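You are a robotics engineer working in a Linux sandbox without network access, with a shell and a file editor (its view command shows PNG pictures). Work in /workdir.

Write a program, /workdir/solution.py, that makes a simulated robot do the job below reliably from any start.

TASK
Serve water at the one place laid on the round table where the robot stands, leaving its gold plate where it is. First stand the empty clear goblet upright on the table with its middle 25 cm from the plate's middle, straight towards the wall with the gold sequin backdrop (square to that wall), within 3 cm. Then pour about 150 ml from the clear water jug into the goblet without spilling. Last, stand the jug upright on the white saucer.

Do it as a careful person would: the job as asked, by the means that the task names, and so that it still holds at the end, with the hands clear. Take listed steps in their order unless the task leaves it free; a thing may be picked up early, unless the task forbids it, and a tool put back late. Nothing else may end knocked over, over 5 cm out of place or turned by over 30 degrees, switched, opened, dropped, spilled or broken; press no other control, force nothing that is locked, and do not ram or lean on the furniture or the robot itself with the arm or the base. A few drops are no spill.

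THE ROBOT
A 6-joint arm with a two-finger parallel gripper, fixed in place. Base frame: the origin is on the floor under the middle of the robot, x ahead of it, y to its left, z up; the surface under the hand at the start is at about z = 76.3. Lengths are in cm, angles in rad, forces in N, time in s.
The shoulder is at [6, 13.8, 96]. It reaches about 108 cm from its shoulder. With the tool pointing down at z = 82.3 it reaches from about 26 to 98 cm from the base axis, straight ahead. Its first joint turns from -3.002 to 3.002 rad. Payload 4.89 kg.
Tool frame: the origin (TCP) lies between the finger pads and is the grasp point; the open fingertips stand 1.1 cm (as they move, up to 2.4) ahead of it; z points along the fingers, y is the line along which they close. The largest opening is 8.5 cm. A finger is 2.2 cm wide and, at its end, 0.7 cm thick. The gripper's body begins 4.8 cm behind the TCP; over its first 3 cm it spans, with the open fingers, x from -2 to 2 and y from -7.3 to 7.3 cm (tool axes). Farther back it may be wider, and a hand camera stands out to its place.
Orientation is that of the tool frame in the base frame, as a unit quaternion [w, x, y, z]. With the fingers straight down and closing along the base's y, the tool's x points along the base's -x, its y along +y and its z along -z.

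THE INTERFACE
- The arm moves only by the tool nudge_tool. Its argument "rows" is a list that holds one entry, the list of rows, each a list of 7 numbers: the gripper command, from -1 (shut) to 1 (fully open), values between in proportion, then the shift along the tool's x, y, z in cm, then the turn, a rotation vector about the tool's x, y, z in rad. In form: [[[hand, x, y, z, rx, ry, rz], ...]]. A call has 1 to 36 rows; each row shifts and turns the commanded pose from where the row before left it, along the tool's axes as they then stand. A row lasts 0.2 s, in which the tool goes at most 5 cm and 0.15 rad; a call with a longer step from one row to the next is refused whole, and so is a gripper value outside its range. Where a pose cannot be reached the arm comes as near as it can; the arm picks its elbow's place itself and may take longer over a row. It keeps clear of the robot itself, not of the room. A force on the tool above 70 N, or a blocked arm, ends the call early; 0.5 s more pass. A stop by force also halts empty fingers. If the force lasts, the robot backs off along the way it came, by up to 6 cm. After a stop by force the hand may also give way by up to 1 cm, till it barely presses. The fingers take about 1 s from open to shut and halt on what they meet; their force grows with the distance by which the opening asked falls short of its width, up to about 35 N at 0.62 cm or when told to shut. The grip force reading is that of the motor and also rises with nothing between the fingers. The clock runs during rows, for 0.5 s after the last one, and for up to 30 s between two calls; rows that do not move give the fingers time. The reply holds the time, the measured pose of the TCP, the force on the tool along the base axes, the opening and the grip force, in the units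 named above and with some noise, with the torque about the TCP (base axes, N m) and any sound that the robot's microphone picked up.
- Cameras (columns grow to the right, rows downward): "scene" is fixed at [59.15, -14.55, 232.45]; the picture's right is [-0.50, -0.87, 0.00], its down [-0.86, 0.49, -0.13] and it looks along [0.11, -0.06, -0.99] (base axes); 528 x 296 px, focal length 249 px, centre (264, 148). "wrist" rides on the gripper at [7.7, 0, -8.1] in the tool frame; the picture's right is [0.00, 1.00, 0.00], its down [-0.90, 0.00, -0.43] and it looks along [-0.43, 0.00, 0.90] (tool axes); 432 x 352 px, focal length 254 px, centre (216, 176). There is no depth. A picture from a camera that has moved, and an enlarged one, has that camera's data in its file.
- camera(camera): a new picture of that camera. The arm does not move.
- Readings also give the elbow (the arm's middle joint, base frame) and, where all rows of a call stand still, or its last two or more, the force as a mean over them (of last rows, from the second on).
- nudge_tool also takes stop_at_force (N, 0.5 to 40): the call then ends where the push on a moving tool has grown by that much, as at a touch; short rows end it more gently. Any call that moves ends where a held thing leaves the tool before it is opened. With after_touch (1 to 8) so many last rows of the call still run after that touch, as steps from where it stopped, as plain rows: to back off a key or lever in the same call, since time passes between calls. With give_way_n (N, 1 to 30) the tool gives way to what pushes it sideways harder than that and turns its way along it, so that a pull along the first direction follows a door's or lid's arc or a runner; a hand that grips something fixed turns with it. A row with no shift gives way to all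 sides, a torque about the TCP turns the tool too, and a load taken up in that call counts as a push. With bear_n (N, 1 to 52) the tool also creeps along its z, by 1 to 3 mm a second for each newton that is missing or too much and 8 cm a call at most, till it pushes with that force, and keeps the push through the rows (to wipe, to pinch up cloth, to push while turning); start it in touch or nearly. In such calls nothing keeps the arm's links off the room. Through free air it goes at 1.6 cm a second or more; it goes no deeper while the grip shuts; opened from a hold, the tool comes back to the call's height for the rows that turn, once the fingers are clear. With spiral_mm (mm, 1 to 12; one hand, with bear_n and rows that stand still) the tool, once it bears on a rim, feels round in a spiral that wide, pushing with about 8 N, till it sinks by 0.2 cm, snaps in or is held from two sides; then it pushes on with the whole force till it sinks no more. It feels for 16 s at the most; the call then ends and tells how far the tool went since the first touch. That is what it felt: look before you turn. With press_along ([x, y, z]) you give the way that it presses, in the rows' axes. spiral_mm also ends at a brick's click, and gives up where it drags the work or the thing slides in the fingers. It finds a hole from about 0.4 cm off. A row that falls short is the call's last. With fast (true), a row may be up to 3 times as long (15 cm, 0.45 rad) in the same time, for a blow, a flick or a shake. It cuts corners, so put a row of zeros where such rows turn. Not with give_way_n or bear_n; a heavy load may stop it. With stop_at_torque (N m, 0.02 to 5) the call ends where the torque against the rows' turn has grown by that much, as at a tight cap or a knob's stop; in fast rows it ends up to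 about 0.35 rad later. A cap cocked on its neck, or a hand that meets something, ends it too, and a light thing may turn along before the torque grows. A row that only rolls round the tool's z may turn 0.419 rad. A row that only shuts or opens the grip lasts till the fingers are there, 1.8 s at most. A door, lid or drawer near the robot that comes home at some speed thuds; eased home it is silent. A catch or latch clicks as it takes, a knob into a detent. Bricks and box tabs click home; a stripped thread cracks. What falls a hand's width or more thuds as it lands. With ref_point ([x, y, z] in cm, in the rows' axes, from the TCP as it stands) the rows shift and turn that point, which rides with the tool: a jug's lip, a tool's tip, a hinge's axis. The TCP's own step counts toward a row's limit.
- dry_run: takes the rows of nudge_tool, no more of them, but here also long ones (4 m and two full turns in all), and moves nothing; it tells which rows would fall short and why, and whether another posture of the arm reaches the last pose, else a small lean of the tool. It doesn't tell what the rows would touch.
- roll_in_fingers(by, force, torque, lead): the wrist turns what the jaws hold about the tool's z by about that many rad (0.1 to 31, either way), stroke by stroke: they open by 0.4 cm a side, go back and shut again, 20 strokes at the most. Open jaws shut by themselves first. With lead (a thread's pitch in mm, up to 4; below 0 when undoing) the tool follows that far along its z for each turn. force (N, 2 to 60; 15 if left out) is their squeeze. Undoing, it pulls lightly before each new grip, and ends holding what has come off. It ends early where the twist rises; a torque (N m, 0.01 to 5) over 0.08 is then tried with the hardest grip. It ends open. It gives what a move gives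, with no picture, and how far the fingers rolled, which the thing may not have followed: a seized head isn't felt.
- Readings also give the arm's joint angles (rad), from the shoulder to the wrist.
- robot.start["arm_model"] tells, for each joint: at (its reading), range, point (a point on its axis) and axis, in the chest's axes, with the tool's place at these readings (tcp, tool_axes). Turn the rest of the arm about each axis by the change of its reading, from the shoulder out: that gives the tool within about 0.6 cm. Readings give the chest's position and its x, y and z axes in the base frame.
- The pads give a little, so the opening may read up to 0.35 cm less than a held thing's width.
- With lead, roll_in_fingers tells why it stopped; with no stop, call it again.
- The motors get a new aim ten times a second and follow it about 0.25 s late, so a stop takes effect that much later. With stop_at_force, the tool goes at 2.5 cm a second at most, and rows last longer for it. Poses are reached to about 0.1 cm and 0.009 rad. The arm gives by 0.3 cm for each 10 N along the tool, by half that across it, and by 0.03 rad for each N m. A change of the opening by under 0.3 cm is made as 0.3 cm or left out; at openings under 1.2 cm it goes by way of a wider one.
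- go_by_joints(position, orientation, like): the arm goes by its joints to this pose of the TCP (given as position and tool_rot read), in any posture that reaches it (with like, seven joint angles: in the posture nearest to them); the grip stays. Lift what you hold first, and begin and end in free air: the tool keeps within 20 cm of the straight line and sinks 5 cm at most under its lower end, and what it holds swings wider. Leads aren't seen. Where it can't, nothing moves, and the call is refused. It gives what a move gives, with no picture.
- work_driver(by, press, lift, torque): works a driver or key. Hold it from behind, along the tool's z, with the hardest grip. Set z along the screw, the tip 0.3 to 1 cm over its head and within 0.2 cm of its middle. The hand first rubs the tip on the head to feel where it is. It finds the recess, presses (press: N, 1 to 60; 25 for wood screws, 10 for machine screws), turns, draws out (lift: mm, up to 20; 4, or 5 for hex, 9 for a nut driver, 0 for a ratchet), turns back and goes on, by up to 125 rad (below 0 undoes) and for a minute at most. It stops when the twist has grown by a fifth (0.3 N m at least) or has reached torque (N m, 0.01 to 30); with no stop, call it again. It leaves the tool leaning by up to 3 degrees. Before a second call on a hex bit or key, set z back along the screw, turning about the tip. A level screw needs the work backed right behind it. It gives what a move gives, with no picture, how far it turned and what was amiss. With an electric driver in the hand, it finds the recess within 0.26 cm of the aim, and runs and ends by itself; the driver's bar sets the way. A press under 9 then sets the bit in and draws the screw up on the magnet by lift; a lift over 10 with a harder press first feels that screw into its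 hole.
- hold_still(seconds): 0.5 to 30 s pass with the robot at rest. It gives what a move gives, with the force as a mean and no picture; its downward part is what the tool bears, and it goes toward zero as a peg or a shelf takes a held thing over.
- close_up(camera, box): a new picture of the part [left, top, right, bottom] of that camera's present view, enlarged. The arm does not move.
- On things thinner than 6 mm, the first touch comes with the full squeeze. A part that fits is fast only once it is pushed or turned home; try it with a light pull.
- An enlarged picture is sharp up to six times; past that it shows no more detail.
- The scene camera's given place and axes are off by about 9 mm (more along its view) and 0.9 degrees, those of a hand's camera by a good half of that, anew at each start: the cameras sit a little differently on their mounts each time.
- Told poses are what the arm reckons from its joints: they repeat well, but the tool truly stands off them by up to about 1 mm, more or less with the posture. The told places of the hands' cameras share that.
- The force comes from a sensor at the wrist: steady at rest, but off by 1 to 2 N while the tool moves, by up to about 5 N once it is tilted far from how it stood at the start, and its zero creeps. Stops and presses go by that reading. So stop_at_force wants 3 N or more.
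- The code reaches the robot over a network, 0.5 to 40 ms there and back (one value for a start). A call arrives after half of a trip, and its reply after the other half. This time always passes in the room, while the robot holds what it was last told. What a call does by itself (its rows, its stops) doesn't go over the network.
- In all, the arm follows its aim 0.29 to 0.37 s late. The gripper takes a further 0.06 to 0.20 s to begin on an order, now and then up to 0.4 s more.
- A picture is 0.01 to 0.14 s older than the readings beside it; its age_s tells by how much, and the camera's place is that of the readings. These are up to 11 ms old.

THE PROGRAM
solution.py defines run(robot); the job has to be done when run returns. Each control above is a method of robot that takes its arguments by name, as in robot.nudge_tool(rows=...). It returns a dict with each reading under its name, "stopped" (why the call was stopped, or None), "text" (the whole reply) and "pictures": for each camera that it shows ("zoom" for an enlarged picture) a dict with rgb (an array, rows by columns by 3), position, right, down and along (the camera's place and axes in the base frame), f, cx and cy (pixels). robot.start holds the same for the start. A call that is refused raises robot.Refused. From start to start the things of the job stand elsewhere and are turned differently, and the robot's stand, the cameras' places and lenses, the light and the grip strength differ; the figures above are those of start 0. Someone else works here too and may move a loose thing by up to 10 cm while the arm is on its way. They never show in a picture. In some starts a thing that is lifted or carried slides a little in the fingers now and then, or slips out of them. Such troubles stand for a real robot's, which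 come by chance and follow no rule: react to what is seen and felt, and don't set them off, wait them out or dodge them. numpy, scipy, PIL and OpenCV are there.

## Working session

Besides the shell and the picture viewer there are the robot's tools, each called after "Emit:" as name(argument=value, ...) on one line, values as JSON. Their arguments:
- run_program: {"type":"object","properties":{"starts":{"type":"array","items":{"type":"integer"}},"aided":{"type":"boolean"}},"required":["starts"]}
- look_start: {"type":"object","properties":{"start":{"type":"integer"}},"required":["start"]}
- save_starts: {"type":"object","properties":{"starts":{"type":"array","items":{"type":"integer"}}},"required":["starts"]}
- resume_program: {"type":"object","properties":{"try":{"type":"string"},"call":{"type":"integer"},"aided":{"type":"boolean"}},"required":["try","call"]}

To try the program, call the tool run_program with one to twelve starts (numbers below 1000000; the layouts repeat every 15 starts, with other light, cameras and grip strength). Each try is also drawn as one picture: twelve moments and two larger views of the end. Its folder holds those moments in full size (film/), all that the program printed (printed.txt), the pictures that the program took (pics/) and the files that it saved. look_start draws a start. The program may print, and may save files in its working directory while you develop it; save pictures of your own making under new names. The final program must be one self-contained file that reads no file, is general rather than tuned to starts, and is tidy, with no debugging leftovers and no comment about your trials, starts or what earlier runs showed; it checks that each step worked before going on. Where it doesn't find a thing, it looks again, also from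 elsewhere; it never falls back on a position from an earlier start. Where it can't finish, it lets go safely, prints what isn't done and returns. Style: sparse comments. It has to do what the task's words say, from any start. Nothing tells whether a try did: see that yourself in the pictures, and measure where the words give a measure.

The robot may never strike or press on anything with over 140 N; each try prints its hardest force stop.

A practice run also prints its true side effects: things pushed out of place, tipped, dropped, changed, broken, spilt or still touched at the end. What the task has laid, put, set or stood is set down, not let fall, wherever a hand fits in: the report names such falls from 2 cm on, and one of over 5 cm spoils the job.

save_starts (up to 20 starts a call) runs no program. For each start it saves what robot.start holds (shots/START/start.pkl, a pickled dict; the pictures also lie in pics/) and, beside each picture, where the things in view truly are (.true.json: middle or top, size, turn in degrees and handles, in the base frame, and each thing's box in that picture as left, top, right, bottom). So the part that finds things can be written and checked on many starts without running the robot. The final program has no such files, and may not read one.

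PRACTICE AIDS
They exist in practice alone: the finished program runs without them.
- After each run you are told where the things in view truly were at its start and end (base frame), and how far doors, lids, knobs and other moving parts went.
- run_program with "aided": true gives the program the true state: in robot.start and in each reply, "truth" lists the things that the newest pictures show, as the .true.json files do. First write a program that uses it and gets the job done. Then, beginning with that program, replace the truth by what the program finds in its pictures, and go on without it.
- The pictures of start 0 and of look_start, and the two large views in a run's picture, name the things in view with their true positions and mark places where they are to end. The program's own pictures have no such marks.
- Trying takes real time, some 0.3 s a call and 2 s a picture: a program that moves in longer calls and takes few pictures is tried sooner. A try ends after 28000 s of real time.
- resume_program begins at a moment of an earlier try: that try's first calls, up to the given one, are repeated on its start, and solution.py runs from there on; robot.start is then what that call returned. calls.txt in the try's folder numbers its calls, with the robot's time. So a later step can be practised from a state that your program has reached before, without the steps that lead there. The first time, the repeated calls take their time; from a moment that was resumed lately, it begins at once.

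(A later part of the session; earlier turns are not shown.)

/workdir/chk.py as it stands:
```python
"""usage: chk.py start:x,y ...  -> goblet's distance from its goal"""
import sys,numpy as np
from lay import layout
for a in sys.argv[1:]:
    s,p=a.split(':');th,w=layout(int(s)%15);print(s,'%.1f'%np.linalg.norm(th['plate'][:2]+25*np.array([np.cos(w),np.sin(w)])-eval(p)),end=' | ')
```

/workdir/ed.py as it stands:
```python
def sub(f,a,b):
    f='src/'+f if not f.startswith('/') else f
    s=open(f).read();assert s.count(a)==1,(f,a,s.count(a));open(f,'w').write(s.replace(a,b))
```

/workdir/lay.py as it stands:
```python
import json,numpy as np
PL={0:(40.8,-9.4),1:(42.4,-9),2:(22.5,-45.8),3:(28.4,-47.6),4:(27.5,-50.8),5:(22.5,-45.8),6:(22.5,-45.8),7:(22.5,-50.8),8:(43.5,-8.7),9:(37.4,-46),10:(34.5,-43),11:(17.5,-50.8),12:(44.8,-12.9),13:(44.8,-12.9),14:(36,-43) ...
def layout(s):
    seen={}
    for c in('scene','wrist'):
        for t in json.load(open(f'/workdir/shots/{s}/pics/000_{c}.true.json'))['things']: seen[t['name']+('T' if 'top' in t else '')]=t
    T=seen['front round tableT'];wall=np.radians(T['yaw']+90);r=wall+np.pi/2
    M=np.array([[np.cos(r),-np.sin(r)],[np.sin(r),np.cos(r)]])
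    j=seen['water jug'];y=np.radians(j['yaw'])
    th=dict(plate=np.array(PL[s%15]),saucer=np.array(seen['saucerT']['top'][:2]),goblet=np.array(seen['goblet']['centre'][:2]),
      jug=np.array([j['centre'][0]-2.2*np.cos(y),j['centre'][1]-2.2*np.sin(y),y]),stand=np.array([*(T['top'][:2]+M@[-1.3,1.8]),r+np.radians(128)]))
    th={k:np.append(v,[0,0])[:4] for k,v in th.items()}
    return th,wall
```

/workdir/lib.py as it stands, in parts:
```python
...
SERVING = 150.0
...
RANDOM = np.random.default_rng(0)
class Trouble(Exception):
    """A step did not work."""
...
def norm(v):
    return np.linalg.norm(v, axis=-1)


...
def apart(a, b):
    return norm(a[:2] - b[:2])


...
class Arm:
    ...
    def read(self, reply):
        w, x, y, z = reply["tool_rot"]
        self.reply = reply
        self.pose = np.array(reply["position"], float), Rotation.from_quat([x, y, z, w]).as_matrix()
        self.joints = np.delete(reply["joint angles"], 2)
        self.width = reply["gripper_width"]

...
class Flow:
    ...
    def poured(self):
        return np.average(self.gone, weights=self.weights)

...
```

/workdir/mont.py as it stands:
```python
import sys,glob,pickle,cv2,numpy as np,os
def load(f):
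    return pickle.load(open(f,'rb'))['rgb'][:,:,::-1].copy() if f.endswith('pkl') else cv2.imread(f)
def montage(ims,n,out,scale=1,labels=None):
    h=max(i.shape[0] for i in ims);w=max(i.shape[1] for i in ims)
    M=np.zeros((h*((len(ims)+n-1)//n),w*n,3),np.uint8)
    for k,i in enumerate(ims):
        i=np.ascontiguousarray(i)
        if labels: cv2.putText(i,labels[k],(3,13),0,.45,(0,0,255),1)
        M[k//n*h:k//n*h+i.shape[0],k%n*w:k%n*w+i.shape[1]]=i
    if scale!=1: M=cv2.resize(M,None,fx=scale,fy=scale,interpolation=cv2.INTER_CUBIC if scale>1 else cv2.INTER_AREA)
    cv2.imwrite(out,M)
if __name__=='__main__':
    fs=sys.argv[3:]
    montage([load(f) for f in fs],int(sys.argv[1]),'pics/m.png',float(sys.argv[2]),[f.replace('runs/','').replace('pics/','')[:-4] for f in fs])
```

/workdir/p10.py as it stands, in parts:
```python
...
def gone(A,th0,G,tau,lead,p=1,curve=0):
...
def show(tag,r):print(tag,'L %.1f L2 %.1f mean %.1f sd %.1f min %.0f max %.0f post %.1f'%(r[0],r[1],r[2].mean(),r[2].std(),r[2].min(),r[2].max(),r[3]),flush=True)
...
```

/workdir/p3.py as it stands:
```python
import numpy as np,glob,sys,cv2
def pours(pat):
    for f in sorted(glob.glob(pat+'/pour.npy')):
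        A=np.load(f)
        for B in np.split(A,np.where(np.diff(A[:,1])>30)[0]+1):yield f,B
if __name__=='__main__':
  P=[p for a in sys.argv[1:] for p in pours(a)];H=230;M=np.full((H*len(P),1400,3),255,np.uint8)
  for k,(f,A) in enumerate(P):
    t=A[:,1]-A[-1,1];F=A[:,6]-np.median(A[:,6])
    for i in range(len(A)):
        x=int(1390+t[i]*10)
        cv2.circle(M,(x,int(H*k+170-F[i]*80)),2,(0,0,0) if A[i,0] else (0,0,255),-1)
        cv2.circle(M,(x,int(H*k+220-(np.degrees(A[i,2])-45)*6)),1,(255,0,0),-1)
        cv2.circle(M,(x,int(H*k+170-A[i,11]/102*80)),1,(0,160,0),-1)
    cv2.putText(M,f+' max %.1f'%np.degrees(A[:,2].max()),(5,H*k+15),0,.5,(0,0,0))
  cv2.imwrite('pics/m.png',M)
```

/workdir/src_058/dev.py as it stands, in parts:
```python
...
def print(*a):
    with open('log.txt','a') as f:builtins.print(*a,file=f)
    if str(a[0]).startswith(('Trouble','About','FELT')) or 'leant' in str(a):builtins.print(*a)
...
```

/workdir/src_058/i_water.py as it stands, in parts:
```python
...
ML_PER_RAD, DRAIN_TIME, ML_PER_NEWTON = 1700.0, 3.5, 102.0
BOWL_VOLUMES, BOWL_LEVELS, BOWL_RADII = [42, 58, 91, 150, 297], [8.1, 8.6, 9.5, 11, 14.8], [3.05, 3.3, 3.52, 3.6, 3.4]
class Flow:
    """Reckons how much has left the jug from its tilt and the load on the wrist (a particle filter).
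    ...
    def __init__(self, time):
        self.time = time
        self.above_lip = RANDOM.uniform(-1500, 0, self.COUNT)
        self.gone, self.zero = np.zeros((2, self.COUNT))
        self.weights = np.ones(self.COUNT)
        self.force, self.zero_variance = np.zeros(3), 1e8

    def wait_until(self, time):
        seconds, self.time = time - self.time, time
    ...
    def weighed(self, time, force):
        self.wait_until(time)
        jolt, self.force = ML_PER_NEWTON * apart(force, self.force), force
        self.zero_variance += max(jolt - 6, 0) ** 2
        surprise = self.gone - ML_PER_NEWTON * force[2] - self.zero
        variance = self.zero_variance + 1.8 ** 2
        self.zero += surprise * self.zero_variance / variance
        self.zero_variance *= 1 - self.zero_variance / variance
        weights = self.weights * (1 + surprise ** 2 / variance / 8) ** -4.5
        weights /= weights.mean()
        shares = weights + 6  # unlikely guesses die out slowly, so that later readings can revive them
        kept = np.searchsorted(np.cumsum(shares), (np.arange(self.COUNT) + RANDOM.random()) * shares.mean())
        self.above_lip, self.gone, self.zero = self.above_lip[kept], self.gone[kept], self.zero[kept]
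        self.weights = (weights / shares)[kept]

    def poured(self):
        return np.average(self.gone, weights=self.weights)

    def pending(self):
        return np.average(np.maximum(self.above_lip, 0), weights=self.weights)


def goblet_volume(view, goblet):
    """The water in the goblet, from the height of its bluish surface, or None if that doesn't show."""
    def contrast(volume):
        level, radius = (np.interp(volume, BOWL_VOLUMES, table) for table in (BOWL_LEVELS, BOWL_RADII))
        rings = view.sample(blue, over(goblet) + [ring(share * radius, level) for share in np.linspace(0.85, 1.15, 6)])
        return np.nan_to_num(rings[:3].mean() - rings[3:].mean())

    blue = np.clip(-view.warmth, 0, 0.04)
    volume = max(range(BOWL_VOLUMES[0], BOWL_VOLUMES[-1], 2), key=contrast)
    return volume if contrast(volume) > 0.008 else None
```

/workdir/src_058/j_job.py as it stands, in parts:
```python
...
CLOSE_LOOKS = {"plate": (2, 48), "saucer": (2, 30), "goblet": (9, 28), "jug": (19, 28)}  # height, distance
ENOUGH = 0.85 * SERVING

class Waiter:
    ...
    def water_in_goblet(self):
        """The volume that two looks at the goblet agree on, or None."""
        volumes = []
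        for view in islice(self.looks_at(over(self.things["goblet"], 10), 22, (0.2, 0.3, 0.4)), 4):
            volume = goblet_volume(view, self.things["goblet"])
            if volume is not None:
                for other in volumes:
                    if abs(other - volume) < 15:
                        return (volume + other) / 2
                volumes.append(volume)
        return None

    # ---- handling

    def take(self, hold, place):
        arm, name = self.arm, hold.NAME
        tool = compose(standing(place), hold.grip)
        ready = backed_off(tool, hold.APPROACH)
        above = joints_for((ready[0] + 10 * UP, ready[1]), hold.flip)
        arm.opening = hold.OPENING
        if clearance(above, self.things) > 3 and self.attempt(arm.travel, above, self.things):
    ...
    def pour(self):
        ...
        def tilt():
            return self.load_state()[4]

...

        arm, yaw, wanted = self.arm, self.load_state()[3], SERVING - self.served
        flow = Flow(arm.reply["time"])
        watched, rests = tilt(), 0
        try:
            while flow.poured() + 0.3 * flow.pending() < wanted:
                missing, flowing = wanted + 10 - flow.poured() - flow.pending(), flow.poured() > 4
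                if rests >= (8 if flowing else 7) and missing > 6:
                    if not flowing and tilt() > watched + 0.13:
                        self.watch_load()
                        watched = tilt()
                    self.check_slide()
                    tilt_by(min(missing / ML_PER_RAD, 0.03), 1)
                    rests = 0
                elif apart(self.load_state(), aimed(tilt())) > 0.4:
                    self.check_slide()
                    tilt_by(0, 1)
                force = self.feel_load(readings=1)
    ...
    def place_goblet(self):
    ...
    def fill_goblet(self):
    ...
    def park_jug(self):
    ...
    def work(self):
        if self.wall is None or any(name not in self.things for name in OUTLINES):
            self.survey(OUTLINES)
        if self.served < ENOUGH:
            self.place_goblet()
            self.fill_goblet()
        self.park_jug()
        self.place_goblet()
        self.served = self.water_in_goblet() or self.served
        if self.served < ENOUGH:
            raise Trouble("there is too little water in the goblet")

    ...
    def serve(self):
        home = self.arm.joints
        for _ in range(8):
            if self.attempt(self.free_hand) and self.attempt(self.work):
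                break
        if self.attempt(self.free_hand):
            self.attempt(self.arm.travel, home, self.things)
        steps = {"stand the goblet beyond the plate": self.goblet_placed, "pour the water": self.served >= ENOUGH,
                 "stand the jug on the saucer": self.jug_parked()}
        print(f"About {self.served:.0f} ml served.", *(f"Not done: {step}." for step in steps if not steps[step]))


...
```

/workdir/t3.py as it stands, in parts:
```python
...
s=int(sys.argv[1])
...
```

```bash
cd /workdir && nproc && cat > q3.py <<'E'
import numpy as np,glob,re,sys,lib
from lib import *
from p3 import pours
from multiprocessing import Pool
np.set_printoptions(precision=0,suppress=True,linewidth=220)
D=[]
for d in sorted(glob.glob('runs/0[2-7]*')):
    P=[p for p in pours(d) if p[1].shape[1]>=13 and p[1][-1,11]>10]
    if not P:continue
    log=open(d+'/log.txt').read()
    m=re.search(r'water_in_goblet (\d+)',log)
    if not m or P[0][1][-1,11]<135 or len(re.findall('pour served',log[:m.start()]))!=1:continue
    pr=open(d+'/printed.txt').read()
    if d[5:8] in('031','032','034','035') and 0:continue
    D.append((d[5:],P[0][1],int(m.group(1)),'x' if 'OFF' in open(d+'/solution.py').read() else ''))
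class New(Flow):
    COUNT=8000
    JUMP,SLOPE,BEND,CREEP,STEP,JIT,WALK=25,110,15,1.25,3,.7,.3
    def __init__(s,time):
        super().__init__(time)
        s.zero=np.zeros((s.COUNT,3));s.cov=np.diag([1e4,s.SLOPE,s.JUMP])**2;s.jolt=0;s.force=None
    def wait_until(s,time):
        s.cov[0,0]+=s.CREEP**2*(time-s.time);super().wait_until(time)
    def tilted(s,time,angle):
        super().tilted(time,angle)
        M=np.array([[1,angle,0],[0,1,0],[0,0,0]]);s.zero=s.zero@M.T;s.cov=M@s.cov@M.T+np.diag([s.STEP,s.BEND,s.JUMP])**2;s.force=None
    def weighed(s,time,force):
        s.wait_until(time)
        jolt=0
        if s.force is not None:
            jolt=max(102*apart(force,s.force)-6,0);s.jolt=max(jolt,.7*s.jolt)
        s.force=force
        s.cov[2,2]+=(s.WALK*jolt)**2
        H=np.array([1.,0,1]);surprise=s.gone-102*force[2]-s.zero@H
        variance=H@s.cov@H+1.8**2+(s.JIT*s.jolt)**2;K=s.cov@H/variance
        s.zero+=np.outer(surprise,K);s.cov-=np.outer(K,K)*variance
        weights=s.weights*(1+surprise**2/variance/8)**-4.5;weights/=weights.mean();shares=weights+6
        kept=np.searchsorted(np.cumsum(shares),(np.arange(s.COUNT)+RANDOM.random())*shares.mean())
        s.above_lip,s.gone,s.zero=s.above_lip[kept],s.gone[kept],s.zero[kept];s.weights=(weights/shares)[kept]
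def one(a):
    c,(n,A,v,x)=a
    C=type('F',(New if c is not None else Flow,),dict(c or {},COUNT=10000));f=C(A[0,1]-1);sd=[0]
    S=lambda:np.sqrt(np.average((f.gone-f.poured())**2,weights=f.weights))
    for k,a in enumerate(A):
        if a[0]:f.weighed(a[1],a[4:7])
        else:
            sd.append(S());d=a[2]-A[k-1,2] if k else 0;f.tilted(a[1],d)
            if d<-.05:break
    return v-f.poured(),max(sd[:-1]),sd[-1]
if __name__=='__main__':
  D=[d for d in D if not d[3]]
  with Pool() as p:
    for c in eval(sys.argv[1]):
        R=np.array(p.map(one,[(c,d) for d in D]));e=R[:,0]
        print(c,len(e),'mean %.1f sd %.1f mad %.1f'%(e.mean(),e.std(),1.48*np.median(abs(e-np.median(e)))),'sdpost',np.percentile(R[:,1],[50,90,97]).round(1).tolist())
        if len(sys.argv)>2:print('   ',[(D[i][0],int(e[i]),int(R[i,1])) for i in np.argsort(e) if abs(e[i])>19 or R[i,1]>10])
E
OMP_NUM_THREADS=1 timeout 550 python3 q3.py "[None,{}]" v
```

```text
2
None 124 mean -1.2 sd 10.4 mad 9.4 sdpost [8.8, 11.7, 14.4]
    [('052_start8', -37, 32), ('029_start9', -25, 8), ('030_start31', -12, 11), ('051_start20', -12, 14), ('031_start52', -11, 11), ('047_start94', -10, 10), ('047_start99', -10, 10), ('051_start11', -9, 12), ('030_start35', -9, 10), ('051_start19', -8, 10), ('029_start0', -7, 16), ('047_start96', -6, 11), ('047_start100', -4, 10), ('043_start2011', -1, 11), ('050_start13', 0, 10), ('046_start29', 0, 10), ('049_start10', 0, 10), ('037_start8', 0, 10), ('051_start4', 1, 11), ('031_start20', 1, 13), ('047_start90', 1, 36), ('028_start21', 2, 11), ('031_start42', 2, 11), ('046_start12', 2, 10), ('031_start45', 3, 12), ('046_start15', 6, 11), ('036_start1', 6, 11), ('056_start124', 7, 10), ('028_start28', 8, 10), ('036_start13', 11, 10), ('046_start2011', 12, 10), ('049_start14',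 15, 11), ('028_start18', 16, 11), ('049_start13', 19, 11), ('036_start8', 19, 9), ('047_start92', 20, 9), ('050_start14', 26, 8), ('031_start32', 27, 14), ('036_start14', 31, 9)]
{} 124 mean -2.8 sd 11.0 mad 8.9 sdpost [9.0, 15.9, 21.7]
    [('052_start8', -54, 23), ('046_start15', -27, 8), ('047_start96', -25, 12), ('029_start9', -24, 8), ('056_start124', -19, 17), ('029_start4', -18, 10), ('046_start2011', -17, 28), ('046_start11', -17, 12), ('030_start31', -16, 11), ('027_start15', -14, 17), ('031_start52', -12, 11), ('047_start94', -11, 10), ('047_start99', -11, 10), ('046_start29', -10, 20), ('051_start20', -10, 14), ('049_start2', -9, 19), ('029_start0', -8, 20), ('051_start11', -7, 10), ('028_start21', -6, 10), ('051_start19', -5, 10), ('030_start35', -5, 17), ('031_start42', -4, 11), ('043_start2011', -2, 11), ('051_start4', -1, 10), ('049_start10', -1, 10), ('036_start11', -1, 11), ('050_start13', 0, 10), ('031_start45', 0, 11), ('031_start20', 2, 12), ('047_start90', 3, 14), ('036_start1', 3, 10), ('029_start16', 3, 28), ('049_start0', 3, 16), ('028_start28', 3, 10), ('047_start98', 3, 14), ('046_start12', 4, 10), ('052_start12', 4, 14), ('036_start4', 5, 19), ('031_start35', 5, 29), ('030_start41', 5, 17), ('031_start39', 6, 10), ('031_start32', 8, 14), ('046_start8', 9, 10), ('028_start18', 9, 12), ('036_start13', 13, 10), ('047_start92', 20, 9), ('036_start14', 29, 11), ('050_start14', 30, 9)]
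```

```bash
cd /workdir && time OMP_NUM_THREADS=1 timeout 570 python3 q3.py "[dict(JUMP=35),dict(JUMP=35,CREEP=.9),dict(JUMP=33,SLOPE=200,BEND=30),dict(JUMP=45),dict(JUMP=30,STEP=15),dict(JUMP=35,CREEP=1.6)]"
```

```text
{'JUMP': 35} 124 mean -2.8 sd 11.4 mad 8.5 sdpost [9.0, 14.4, 22.1]
{'JUMP': 35, 'CREEP': 0.9} 124 mean -2.4 sd 12.5 mad 8.9 sdpost [8.0, 17.3, 21.7]
{'JUMP': 33, 'SLOPE': 200, 'BEND': 30} 124 mean -2.8 sd 12.1 mad 8.4 sdpost [9.0, 14.7, 21.3]
{'JUMP': 45} 124 mean -2.5 sd 11.6 mad 8.4 sdpost [9.0, 14.9, 22.3]
{'JUMP': 30, 'STEP': 15} 124 mean -3.1 sd 13.0 mad 8.8 sdpost [9.0, 15.8, 21.3]
{'JUMP': 35, 'CREEP': 1.6} 124 mean -3.9 sd 11.4 mad 8.1 sdpost [10.1, 15.7, 23.1]
real	0m40.624s
user	1m18.371s
sys	0m0.663s
```

```bash
cd /workdir && python3 - <<'E'
from ed import sub
sub('i_water.py','''        self.force, self.zero_variance = np.zeros(3), 1e8
''','''        self.force, self.zero_variance = np.zeros(3), 1e8
        self.jolts = []
''')
sub('i_water.py','''        jolt, self.force = ML_PER_NEWTON * apart(force, self.force), force
        self.zero_variance += max(jolt - 6, 0) ** 2
''','''        self.jolts.append(ML_PER_NEWTON * apart(force, self.force))
        self.force = force
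        self.zero_variance += max(self.jolts[-1] - 6, 0) ** 2
''')
sub('i_water.py','''    def poured(self):''','''    def trembling(self):
        return np.median(self.jolts[-6:]) > 10

    def poured(self):''')
sub('j_job.py','''                    if not flowing and tilt() > watched + 0.13:
''','''                    if flow.trembling():
                        raise Trouble("the jug is creeping in the fingers")
                    if not flowing and tilt() > watched + 0.13:
''')
sub('j_job.py','''        return None

    # ---- handling
''','''        return None

    def needs_water(self):
        """Corrects the weighed amount by the level in the goblet, and returns whether it is too little."""
        if self.served > 3:
            self.served = self.water_in_goblet() or self.served
        return self.served < ENOUGH

    # ---- handling
''')
sub('j_job.py','''            self.place_goblet()
            self.fill_goblet()
        self.park_jug()
        self.place_goblet()
        self.served = self.water_in_goblet() or self.served
        if self.served < ENOUGH:
''','''            self.place_goblet()
            if self.needs_water():
                self.fill_goblet()
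        self.park_jug()
        self.place_goblet()
        if self.needs_water():
''')
sub('j_job.py','ENOUGH = 0.85 * SERVING','ENOUGH, TOO_MUCH = 0.87 * SERVING, 1.2 * SERVING')
sub('j_job.py','''        steps = {"stand the goblet beyond the plate": self.goblet_placed, "pour the water": self.served >= ENOUGH,
''','''        steps = {"stand the goblet beyond the plate": self.goblet_placed,
                 f"pour about {SERVING:.0f} ml": ENOUGH <= self.served < TOO_MUCH,
''')
E
cat > src/x16.py <<'E'
_tr=Flow.trembling;N=[0]
def tr(f):
    if not N[0] and f.poured()>6:
        N[0]=1;builtins.print('forced at',round(f.poured()),round(f.pending()));return True
    return _tr(f)
Flow.trembling=tr
_wg=Waiter.water_in_goblet
def wg(w):
    r=_wg(w);builtins.print('weighed',round(w.served),'seen',r);return r
Waiter.water_in_goblet=wg
E
sh mk.sh x16; python3 unused.py; grep -n -A8 "^OUTLINES" src/f_outline.py
```

```text
unused {'_', 'run'} undefined set()
self undefined set()
[] 1593
11:OUTLINES = {
12-    "plate": [Outline(ring(16.6, 1.6), "gold", 0.1, 0.08)],
13-    "saucer": [Outline(ring(7.47, 1.9), "edge", 0.05, 0.08), Outline(ring(3.27, 0.6, 30), "line", 0.02, 0.25)],
14-    "goblet": [Outline(ring(3.63, 14.75, 48), "line", 0.1, 0.08), Outline(ring(3.25, 0.15, 42), "line", 0.07, 0.1)],
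15-    "jug": [Outline(jug_rim(), "line", 0.25, 0.06)]}
16-
17-
18-def across(curve):
19-    """Unit normals of a closed plane curve, pointing outwards."""
```

Emit:
run_program(starts=[133,8,4,21,90,9], aided=true)

```text
start 133: the program ran to its end; ended at 818 s after 628 calls; force stops 0; side effects: none; picture: runs/063_start133/film.png
truly, at the start (base frame, cm): goblet middle [77.8, -17.0, 83.7], turned -135.0 degrees; water jug middle [81.6, 3.2, 86.8], turned -45.0 degrees; saucer top [62.7, 19.4, 76.9], turned -58.0 degrees; saucer middle [62.7, 19.4, 77.3], turned -58.0 degrees
truly, at the end (base frame, cm): goblet middle [63.1, -30.6, 83.7], turned -135.0 degrees; water jug middle [61.6, 17.5, 88.1], turned -121.0 degrees; saucer top [62.9, 19.7, 76.9], turned -56.0 degrees; saucer middle [62.9, 19.7, 77.3], turned -56.0 degrees
truly, parts that move: flat-topped stand chandelier turns from -35 (shut) to 35 (open) degrees: 0 at the start, 0 to 0 on the way, 0 at the end
forced at 52 5
Trouble: the jug is creeping in the fingers
weighed 52 seen 71.0
FELT 0.08 call 315 tilt 0.84
Trouble: the jug has slid in the fingers
weighed 71 seen 72.0
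weighed 153 seen 149.0
About 149 ml served.

start 8: the program ran to its end; ended at 819 s after 612 calls; force stops 0; side effects: none; picture: runs/063_start8/film.png
truly, at the start (base frame, cm): goblet middle [77.8, -17.0, 83.7], turned -135.0 degrees; front round table top [95.5, -38.9, 76.3], turned -135.0 degrees; water jug middle [81.6, 3.3, 86.8], turned -45.0 degrees; saucer top [67.5, 21.6, 76.9], turned -128.0 degrees; charger plate middle [43.5, -8.7, 77.2], turned -135.0 degrees
truly, at the end (base frame, cm): goblet middle [61.6, -26.0, 83.7], turned -135.0 degrees; front round table top [95.5, -38.9, 76.3], turned -135.0 degrees; water jug middle [66.4, 19.6, 88.1], turned -119.0 degrees; charger plate middle [43.5, -8.7, 77.2], turned -135.0 degrees
truly, parts that move: flat-topped stand chandelier turns from -35 (shut) to 35 (open) degrees: 0 at the start, 0 to 0 on the way, 0 at the end
forced at 38 4
Trouble: the jug is creeping in the fingers
weighed 38 seen 54.0
FELT -0.02 call 300 tilt 0.75
Trouble: the jug has slid in the fingers
weighed 54 seen 54.0
weighed 151 seen 137.0
About 137 ml served.

start 4: the program ran to its end; ended at 1070 s after 886 calls; force stops 0; side effects: none; picture: runs/063_start4/film.png
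truly, at the start (base frame, cm): goblet middle [48.0, -77.0, 83.7], turned 180.0 degrees; front round table top [45.0, -105.0, 76.3], turned 180.0 degrees; water jug middle [76.1, -56.3, 86.8], turned 3.0 degrees; saucer top [55.8, -39.9, 76.9], turned 71.0 degrees
truly, at the end (base frame, cm): goblet middle [27.7, -76.0, 83.7], turned 179.0 degrees; front round table top [45.0, -105.0, 76.3], turned 180.0 degrees; water jug middle [56.4, -37.7, 88.1], turned 70.0 degrees
truly, parts that move: flat-topped stand chandelier turns from -35 (shut) to 35 (open) degrees: 0 at the start, 0 to 0 on the way, 0 at the end
forced at 58 5
Trouble: the jug is creeping in the fingers
weighed 58 seen 58.0
weighed 153 seen 128.0
Trouble: there is too little water in the goblet
weighed 128 seen 124.0
weighed 151 seen 148.0
About 148 ml served.

start 21: the program ran to its end; ended at 686 s after 550 calls; force stops 0; side effects: none; picture: runs/063_start21/film.png
truly, at the start (base frame, cm): goblet middle [43.0, -72.0, 83.7], turned 180.0 degrees; front round table top [40.0, -100.0, 76.3], turned 180.0 degrees; water jug middle [69.5, -47.6, 86.8], turned 7.0 degrees; saucer top [50.4, -31.5, 76.9], turned -94.0 degrees
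truly, at the end (base frame, cm): goblet middle [22.5, -71.0, 83.7], turned 171.0 degrees; front round table top [40.0, -100.0, 76.3], turned 180.0 degrees; water jug middle [52.1, -29.7, 88.1], turned 45.0 degrees
truly, parts that move: flat-topped stand chandelier turns from -35 (shut) to 35 (open) degrees: 0 at the start, 0 to 0 on the way, 0 at the end
forced at 20 2
Trouble: the jug is creeping in the fingers
weighed 20 seen None
weighed 153 seen 152.0
About 152 ml served.

start 90: the program ran to its end; ended at 1010 s after 784 calls; force stops 0; side effects: none; picture: runs/063_start90/film.png
truly, at the start (base frame, cm): goblet middle [74.3, -20.5, 83.7], turned -135.0 degrees; front round table top [91.9, -42.4, 76.3], turned -135.0 degrees; water jug middle [78.1, -0.3, 86.8], turned -45.0 degrees; saucer top [54.9, 13.9, 76.9], turned 41.0 degrees; charger plate middle [40.8, -9.4, 77.2], turned -135.0 degrees
truly, at the end (base frame, cm): goblet middle [58.9, -26.7, 83.7], turned -135.0 degrees; front round table top [91.9, -42.4, 76.3], turned -135.0 degrees; water jug middle [52.6, 15.3, 88.1], turned 156.0 degrees; charger plate middle [40.8, -9.4, 77.2], turned -135.0 degrees
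truly, parts that move: flat-topped stand chandelier turns from -35 (shut) to 35 (open) degrees: 0 at the start, 0 to 0 on the way, 0 at the end
forced at 27 3
Trouble: the jug is creeping in the fingers
weighed 27 seen None
weighed 153 seen 119.0
Trouble: there is too little water in the goblet
weighed 119 seen 123.0
weighed 160 seen 165.0
About 165 ml served.

start 9: the program ran to its end; ended at 1553 s after 1318 calls; force stops 0; side effects: none; picture: runs/063_start9/film.png
truly, at the start (base frame, cm): goblet middle [48.0, -77.0, 83.7], turned 180.0 degrees; front round table top [45.0, -105.0, 76.3], turned 180.0 degrees; water jug middle [65.0, -65.4, 86.8], turned -90.0 degrees; saucer top [66.6, -42.4, 76.9], turned -127.0 degrees
truly, at the end (base frame, cm): goblet middle [37.6, -71.0, 83.7], turned 180.0 degrees; front round table top [45.0, -105.0, 76.3], turned 180.0 degrees; water jug middle [65.8, -44.5, 88.1], turned -105.0 degrees
truly, parts that move: flat-topped stand chandelier turns from -35 (shut) to 35 (open) degrees: 0 at the start, 0 to 0 on the way, 0 at the end
FELT 0.04 call 73 tilt 0.76
forced at 27 3
Trouble: the jug is creeping in the fingers
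weighed 27 seen 44.0
weighed 155 seen 124.0
Trouble: there is too little water in the goblet
weighed 124 seen 128.0
weighed 153 seen 128.0
Trouble: there is too little water in the goblet
weighed 128 seen 127.0
weighed 154 seen 149.0
About 149 ml served.
```

```bash
cd /workdir && cat > q1.py <<'E'
import numpy as np,sys
from p3 import pours
np.set_printoptions(precision=0,suppress=True,linewidth=220)
for arg in sys.argv[1:]:
  d,k=arg.split(':');A=list(pours('runs/'+d))[int(k)][1];print(arg)
  i0=np.where(A[:,0]==0)[0]
  for a,b in list(zip([-1,*i0],[*i0,len(A)]))[-7:]:
    B=A[a+1:b]
    if len(B):print('t%.0f tilt %.3f'%(B[0,1],B[0,2]),'Fz',102*(B[:,6]-B[0,6]),'jit',np.linalg.norm(np.diff(102*B[:,4:6],axis=0),axis=1).max(initial=0).round(), 'est %.0f+%.0f'%(B[-1,11],B[-1,12]))
E
python3 q1.py 063_start9:1 063_start9:2 063_start9:3 063_start4:1 063_start90:0 063_start90:1; grep -h "volume" runs/063_start9/log.txt | tr '\n' ' '
```

```text
063_start9:1
t553 tilt 1.265 Fz [ 0.  1.  7.  8. 12. 14. 15. 16.] jit 5.0 est 23+3
t563 tilt 1.293 Fz [ 0.  8. 14. 22. 21. 26. 26. 30.] jit 3.0 est 70+5
t572 tilt 1.319 Fz [ 0. 13. 24. 30.] jit 5.0 est 105+15
063_start9:2
t1004 tilt 1.285 Fz [ 0.  0.  0.  3.  6. 10. 12. 13.] jit 4.0 est 10+1
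t1013 tilt 1.296 Fz [ 0. -1. -2. -2.  2.  3.  9.  7.] jit 4.0 est 11+1
t1022 tilt 1.312 Fz [0. 3. 4. 7.] jit 3.0 est 23+4
063_start9:3
t1442 tilt 1.313 Fz [ 0. -1.  1.  2.  2.  0.  1.] jit 5.0 est 0+0
t1450 tilt 1.329 Fz [ 0.  2.  4.  6. 10. 10. 10. 12.] jit 3.0 est 14+2
t1460 tilt 1.348 Fz [0.] jit 0.0 est 21+19
063_start4:1
t541 tilt 1.229 Fz [ 0.  6. 11. 15. 16. 16. 16. 17.] jit 7.0 est 27+3
t550 tilt 1.259 Fz [ 0.  8. 19. 22. 26. 27. 30. 32.] jit 4.0 est 73+5
t560 tilt 1.273 Fz [ 0.  7. 12.] jit 3.0 est 91+11
063_start90:0
t160 tilt 0.851 Fz [0. 2. 3. 3. 1. 2. 1.] jit 7.0 est 0+0
t169 tilt 0.876 Fz [ 0.  0.  1. -2. -4. -2. -3.] jit 5.0 est 0+0
t178 tilt 0.908 Fz [ 0. -4. -7. -3. -6. -8. -5.] jit 5.0 est 0+0
t189 tilt 0.935 Fz [ 0.  2. -1. -1.  1.  1.  1.] jit 6.0 est 0+0
t198 tilt 0.965 Fz [ 0. -1.  0. -4. -6. -2. -4.] jit 6.0 est 0+0
t206 tilt 1.000 Fz [ 0. -1. -1.  0.  3.  1.  5.] jit 6.0 est 0+0
t215 tilt 1.029 Fz [ 0. 10. 10. 18. 17. 19. 26. 26.] jit 20.0 est 27+3
063_start90:1
t515 tilt 1.238 Fz [ 0.  8. 16. 22. 26. 31. 35. 36.] jit 5.0 est 85+5
t524 tilt 1.264 Fz [ 0. -2.  1.  0.  4.  6.  4.  6.] jit 6.0 est 99+1
t534 tilt 1.282 Fz [ 0.  6.  9. 15.] jit 4.0 est 123+10
   volume 44    volume 44    volume 118    volume 130    volume 128    volume 128    volume 128    volume 128    volume 128    volume 126    volume 148    volume 150 
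```

```bash
cd /workdir && python3 - <<'E'
from ed import sub
sub('i_water.py','''    return volume if contrast(volume) > 0.008 else None''','''    return volume if contrast(volume) > 0.008 and volume > BOWL_VOLUMES[0] + 8 else None''')
sub('i_water.py','''from the height of its bluish surface, or None if that doesn't show."""''','''from the height of its bluish surface, or None if that is too faint or too low."""''')
E
sh mk.sh final && rm -rf src_064 && cp -r src src_064 && cp solution.py solution_064.bak && md5sum solution.py && python3 unused.py && awk 'length>120' solution.py | wc -l
```

```text
587457a4c00448286c2824df2f55eea1  solution.py
unused {'run', '_'} undefined set()
self undefined set()
[] 1593
0
```

Emit:
run_program(starts=[140,141,142,143,144,145,146,147,148,149,150,154])

```text
start 140: the program ran to its end; ended at 365 s after 298 calls; force stops 0; side effects: none; picture: runs/064_start140/film.png
truly, at the start (base frame, cm): goblet middle [43.0, -72.0, 83.7], turned 180.0 degrees; front round table top [40.0, -100.0, 76.3], turned 180.0 degrees; water jug middle [68.7, -49.4, 86.8], turned 104.0 degrees; saucer top [50.5, -34.1, 76.9], turned -95.0 degrees; saucer middle [50.5, -34.1, 77.3], turned -95.0 degrees; charger plate middle [22.5, -45.8, 77.2], turned 180.0 degrees
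truly, at the end (base frame, cm): goblet middle [22.8, -70.9, 83.7], turned 172.0 degrees; front round table top [40.0, -100.0, 76.3], turned 180.0 degrees; water jug middle [52.2, -32.3, 88.1], turned 47.0 degrees; saucer middle [50.5, -34.1, 77.3], turned -95.0 degrees; charger plate middle [22.5, -45.8, 77.2], turned 180.0 degrees
About 149 ml served.

start 141: the program ran to its end; ended at 393 s after 323 calls; force stops 0; side effects: none; picture: runs/064_start141/film.png
truly, at the start (base frame, cm): goblet middle [43.0, -72.0, 83.7], turned 180.0 degrees; front round table top [40.0, -100.0, 76.3], turned 180.0 degrees; water jug middle [69.5, -47.6, 86.8], turned 7.0 degrees; saucer top [50.4, -31.5, 76.9], turned -94.0 degrees
truly, at the end (base frame, cm): goblet middle [22.6, -71.0, 83.7], turned 171.0 degrees; front round table top [40.0, -100.0, 76.3], turned 180.0 degrees; water jug middle [52.7, -30.6, 88.1], turned 20.0 degrees
truly, parts that move: flat-topped stand chandelier turns from -35 (shut) to 35 (open) degrees: 0 at the start, 0 to 0 on the way, 0 at the end
About 141 ml served.

start 142: the program ran to its end; ended at 403 s after 320 calls; force stops 0; side effects: none; picture: runs/064_start142/film.png
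truly, at the start (base frame, cm): goblet middle [43.0, -77.0, 83.7], turned 180.0 degrees; front round table top [40.0, -105.0, 76.3], turned 180.0 degrees; water jug middle [51.5, -52.7, 86.8], turned -24.0 degrees; saucer top [72.1, -46.0, 76.9], turned 86.0 degrees; fork middle [-4.8, -61.4, 77.1], turned -33.0 degrees
truly, at the end (base frame, cm): goblet middle [23.1, -75.8, 83.7], turned 173.0 degrees; front round table top [40.0, -105.0, 76.3], turned 180.0 degrees; water jug middle [74.1, -44.5, 88.1], turned 36.0 degrees; saucer top [72.1, -46.0, 76.9], turned 85.0 degrees; fork middle [-4.8, -61.4, 77.1], turned -33.0 degrees
truly, parts that move: flat-topped stand chandelier turns from -35 (shut) to 35 (open) degrees: 0 at the start, 0 to 0 on the way, 0 at the end
About 152 ml served.

start 143: the program ran to its end; ended at 393 s after 303 calls; force stops 0; side effects: none; picture: runs/064_start143/film.png
truly, at the start (base frame, cm): goblet middle [77.8, -17.0, 83.7], turned -135.0 degrees; front round table top [95.5, -38.9, 76.3], turned -135.0 degrees; water jug middle [81.6, 3.2, 86.8], turned -45.0 degrees; saucer top [67.5, 21.6, 76.9], turned -128.0 degrees
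truly, at the end (base frame, cm): goblet middle [61.2, -26.0, 83.7], turned -134.0 degrees; front round table top [95.5, -38.9, 76.3], turned -135.0 degrees; water jug middle [66.9, 19.6, 88.0], turned -104.0 degrees
truly, parts that move: flat-topped stand chandelier turns from -35 (shut) to 35 (open) degrees: 0 at the start, 0 to 0 on the way, 0 at the end
About 150 ml served.

start 144: the program ran to its end; ended at 387 s after 312 calls; force stops 0; side effects: none; picture: runs/064_start144/film.png
truly, at the start (base frame, cm): goblet middle [48.0, -77.0, 83.7], turned 180.0 degrees; front round table top [45.0, -105.0, 76.3], turned 180.0 degrees; water jug middle [65.0, -65.4, 86.8], turned -90.0 degrees; saucer top [66.6, -42.4, 76.9], turned -127.0 degrees
truly, at the end (base frame, cm): goblet middle [37.4, -71.1, 83.7], turned 176.0 degrees; front round table top [45.0, -105.0, 76.3], turned 180.0 degrees; water jug middle [66.0, -44.5, 88.0], turned -104.0 degrees; saucer top [66.6, -42.2, 76.9], turned -128.0 degrees
truly, parts that move: flat-topped stand chandelier turns from -35 (shut) to 35 (open) degrees: 0 at the start, 0 to 0 on the way, 0 at the end
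About 137 ml served.

start 145: the program ran to its end; ended at 381 s after 313 calls; force stops 0; side effects: none; picture: runs/064_start145/film.png
truly, at the start (base frame, cm): goblet middle [43.0, -72.0, 83.7], turned 180.0 degrees; front round table top [40.0, -100.0, 76.3], turned 180.0 degrees; water jug middle [60.0, -60.4, 86.8], turned -90.0 degrees; saucer top [63.4, -36.4, 76.9], turned 72.0 degrees
truly, at the end (base frame, cm): goblet middle [34.6, -68.2, 83.7], turned 179.0 degrees; front round table top [40.0, -100.0, 76.3], turned 180.0 degrees; water jug middle [62.3, -38.1, 88.1], turned -118.0 degrees
truly, parts that move: flat-topped stand chandelier turns from -35 (shut) to 35 (open) degrees: 0 at the start, 0 to 0 on the way, 0 at the end
About 154 ml served.

start 146: the program ran to its end; ended at 405 s after 327 calls; force stops 0; side effects: none; picture: runs/064_start146/film.png
truly, at the start (base frame, cm): goblet middle [38.0, -77.0, 83.7], turned 180.0 degrees; front round table top [35.0, -105.0, 76.3], turned 180.0 degrees; water jug middle [60.0, -55.3, 86.8], turned 92.0 degrees; saucer top [44.7, -45.9, 76.9], turned 1.0 degrees; fork middle [-9.8, -61.4, 77.1], turned -33.0 degrees
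truly, at the end (base frame, cm): goblet middle [17.6, -75.9, 83.7], turned 165.0 degrees; front round table top [35.0, -105.0, 76.3], turned 180.0 degrees; water jug middle [46.9, -45.1, 88.0], turned 21.0 degrees; fork middle [-9.8, -61.4, 77.1], turned -33.0 degrees
truly, parts that move: flat-topped stand chandelier turns from -35 (shut) to 35 (open) degrees: 0 at the start, 0 to 0 on the way, 0 at the end
About 154 ml served.

start 147: the program ran to its end; ended at 387 s after 302 calls; force stops 0; side effects: none; picture: runs/064_start147/film.png
truly, at the start (base frame, cm): goblet middle [77.8, -17.0, 83.7], turned -135.0 degrees; front round table top [95.5, -38.9, 76.3], turned -135.0 degrees; water jug middle [80.2, 17.8, 86.8], turned -33.0 degrees; saucer top [55.6, 14.5, 76.9], turned 123.0 degrees; saucer middle [55.6, 14.5, 77.3], turned 123.0 degrees
truly, at the end (base frame, cm): goblet middle [62.7, -30.2, 83.7], turned -135.0 degrees; front round table top [95.5, -38.9, 76.3], turned -135.0 degrees; water jug middle [54.2, 12.3, 88.1], turned -123.0 degrees; saucer middle [55.6, 14.4, 77.3], turned 123.0 degrees
truly, parts that move: flat-topped stand chandelier turns from -35 (shut) to 35 (open) degrees: 0 at the start, 0 to 0 on the way, 0 at the end
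About 151 ml served.

start 148: the program ran to its end; ended at 407 s after 326 calls; force stops 0; side effects: none; picture: runs/064_start148/film.png
truly, at the start (base frame, cm): goblet middle [77.8, -17.0, 83.7], turned -135.0 degrees; front round table top [95.5, -38.9, 76.3], turned -135.0 degrees; water jug middle [81.6, 3.2, 86.8], turned -45.0 degrees; saucer top [62.7, 19.4, 76.9], turned -58.0 degrees
truly, at the end (base frame, cm): goblet middle [62.8, -30.2, 83.7], turned -136.0 degrees; front round table top [95.5, -38.9, 76.3], turned -135.0 degrees; water jug middle [60.9, 17.5, 88.1], turned -132.0 degrees
truly, parts that move: flat-topped stand chandelier turns from -35 (shut) to 35 (open) degrees: 0 at the start, 0 to 0 on the way, 0 at the end
About 150 ml served.

start 149: the program ran to its end; ended at 400 s after 314 calls; force stops 0; side effects: none; picture: runs/064_start149/film.png
truly, at the start (base frame, cm): goblet middle [48.0, -72.0, 83.7], turned 180.0 degrees; front round table top [45.0, -100.0, 76.3], turned 180.0 degrees; water jug middle [65.0, -60.4, 86.8], turned -90.0 degrees; saucer top [65.6, -36.9, 76.9], turned 91.0 degrees
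truly, at the end (base frame, cm): goblet middle [34.4, -67.3, 83.7], turned 179.0 degrees; front round table top [45.0, -100.0, 76.3], turned 180.0 degrees; water jug middle [64.7, -39.2, 88.1], turned -111.0 degrees
truly, parts that move: flat-topped stand chandelier turns from -35 (shut) to 35 (open) degrees: 0 at the start, 0 to 0 on the way, 0 at the end
About 162 ml served.

start 150: the program ran to its end; ended at 397 s after 306 calls; force stops 0; side effects: none; picture: runs/064_start150/film.png
truly, at the start (base frame, cm): goblet middle [74.3, -20.5, 83.7], turned -135.0 degrees; front round table top [91.9, -42.4, 76.3], turned -135.0 degrees; water jug middle [78.1, -0.3, 86.8], turned -45.0 degrees; saucer top [54.9, 13.9, 76.9], turned 41.0 degrees
truly, at the end (base frame, cm): goblet middle [58.9, -26.7, 83.7], turned -135.0 degrees; front round table top [91.9, -42.4, 76.3], turned -135.0 degrees; water jug middle [55.3, 11.3, 88.1], turned -78.0 degrees
truly, parts that move: flat-topped stand chandelier turns from -35 (shut) to 35 (open) degrees: 0 at the start, 0 to 0 on the way, 0 at the end
About 148 ml served.

start 154: the program ran to its end; ended at 402 s after 324 calls; force stops 0; side effects: none; picture: runs/064_start154/film.png
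truly, at the start (base frame, cm): goblet middle [48.0, -77.0, 83.7], turned 180.0 degrees; front round table top [45.0, -105.0, 76.3], turned 180.0 degrees; water jug middle [76.1, -56.3, 86.8], turned 3.0 degrees; saucer top [55.8, -39.9, 76.9], turned 71.0 degrees; charger plate middle [27.5, -50.8, 77.2], turned -180.0 degrees; fork middle [0.2, -61.4, 77.1], turned -33.0 degrees
truly, at the end (base frame, cm): goblet middle [27.0, -76.6, 83.7], turned 170.0 degrees; front round table top [45.0, -105.0, 76.3], turned 180.0 degrees; water jug middle [57.9, -39.2, 88.1], turned 15.0 degrees; charger plate middle [27.5, -50.8, 77.2], turned -180.0 degrees; fork middle [0.2, -61.4, 77.1], turned -33.0 degrees
truly, parts that move: flat-topped stand chandelier turns from -35 (shut) to 35 (open) degrees: 0 at the start, 0 to 0 on the way, 0 at the end
About 151 ml served.
```

```bash
cd /workdir && python3 chk.py 140:22.8,-70.9 141:22.6,-71.0 142:23.1,-75.8 143:61.2,-26.0 144:37.4,-71.1 145:34.6,-68.2 146:17.6,-75.9 147:62.7,-30.2 148:62.8,-30.2 149:34.4,-67.3 150:58.9,-26.7 154:27.0,-76.6
python3 - <<'E'
import numpy as np
R={140:(52.2,-32.3,47,50.5,-34.1),141:(52.7,-30.6,20,50.4,-31.5),142:(74.1,-44.5,36,72.1,-46),143:(66.9,19.6,-104,67.5,21.6),144:(66,-44.5,-104,66.6,-42.2),145:(62.3,-38.1,-118,63.4,-36.4),146:(46.9,-45.1,21,44.7,-45.9),147:(54.2,12.3,-123,55.6,14.4),148:(60.9,17.5,-132,62.7,19.4),149:(64.7,-39.2,-111,65.6,-36.9),150:(55.3,11.3,-78,54.9,13.9),154:(57.9,-39.2,15,55.8,-39.9)}
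print({k:round(float(np.hypot(x-2.2*np.cos(np.radians(a))-u,y-2.2*np.sin(np.radians(a))-v)),1) for k,(x,y,a,u,v) in R.items()})
print('149 against the true plate of that layout',np.hypot(34.4-34.3,-67.3+42.2+25).round(1))
E
python3 mont.py 4 0.6 $(for d in runs/064_*; do ls $d/film/*.png | tail -1; done); cp pics/m.png pics/m_end.png
python3 mont.py 4 0.75 $(for d in runs/064_*; do ls $d/pics/*wrist.png | tail -1; done); grep -n -i "truth\|open(\|pickle\|debug\|trial" solution.py; grep -n "print(" solution.py
```

```text
140 0.3 | 141 0.2 | 142 0.6 | 143 0.4 | 144 0.1 | 145 0.2 | 146 0.1 | 147 0.4 | 148 0.5 | 149 1.7 | 150 0.6 | 154 0.9 | {140: 0.3, 141: 0.3, 142: 0.3, 143: 0.2, 144: 0.2, 145: 0.3, 146: 0.1, 147: 0.3, 148: 0.4, 149: 0.3, 150: 0.5, 154: 0.1}
149 against the true plate of that layout 0.1
1574:            print(f"Trouble: {trouble}")
1588:        print(f"About {self.served:.0f} ml served.", *(f"Not done: {step}." for step in steps if not steps[step]))
```

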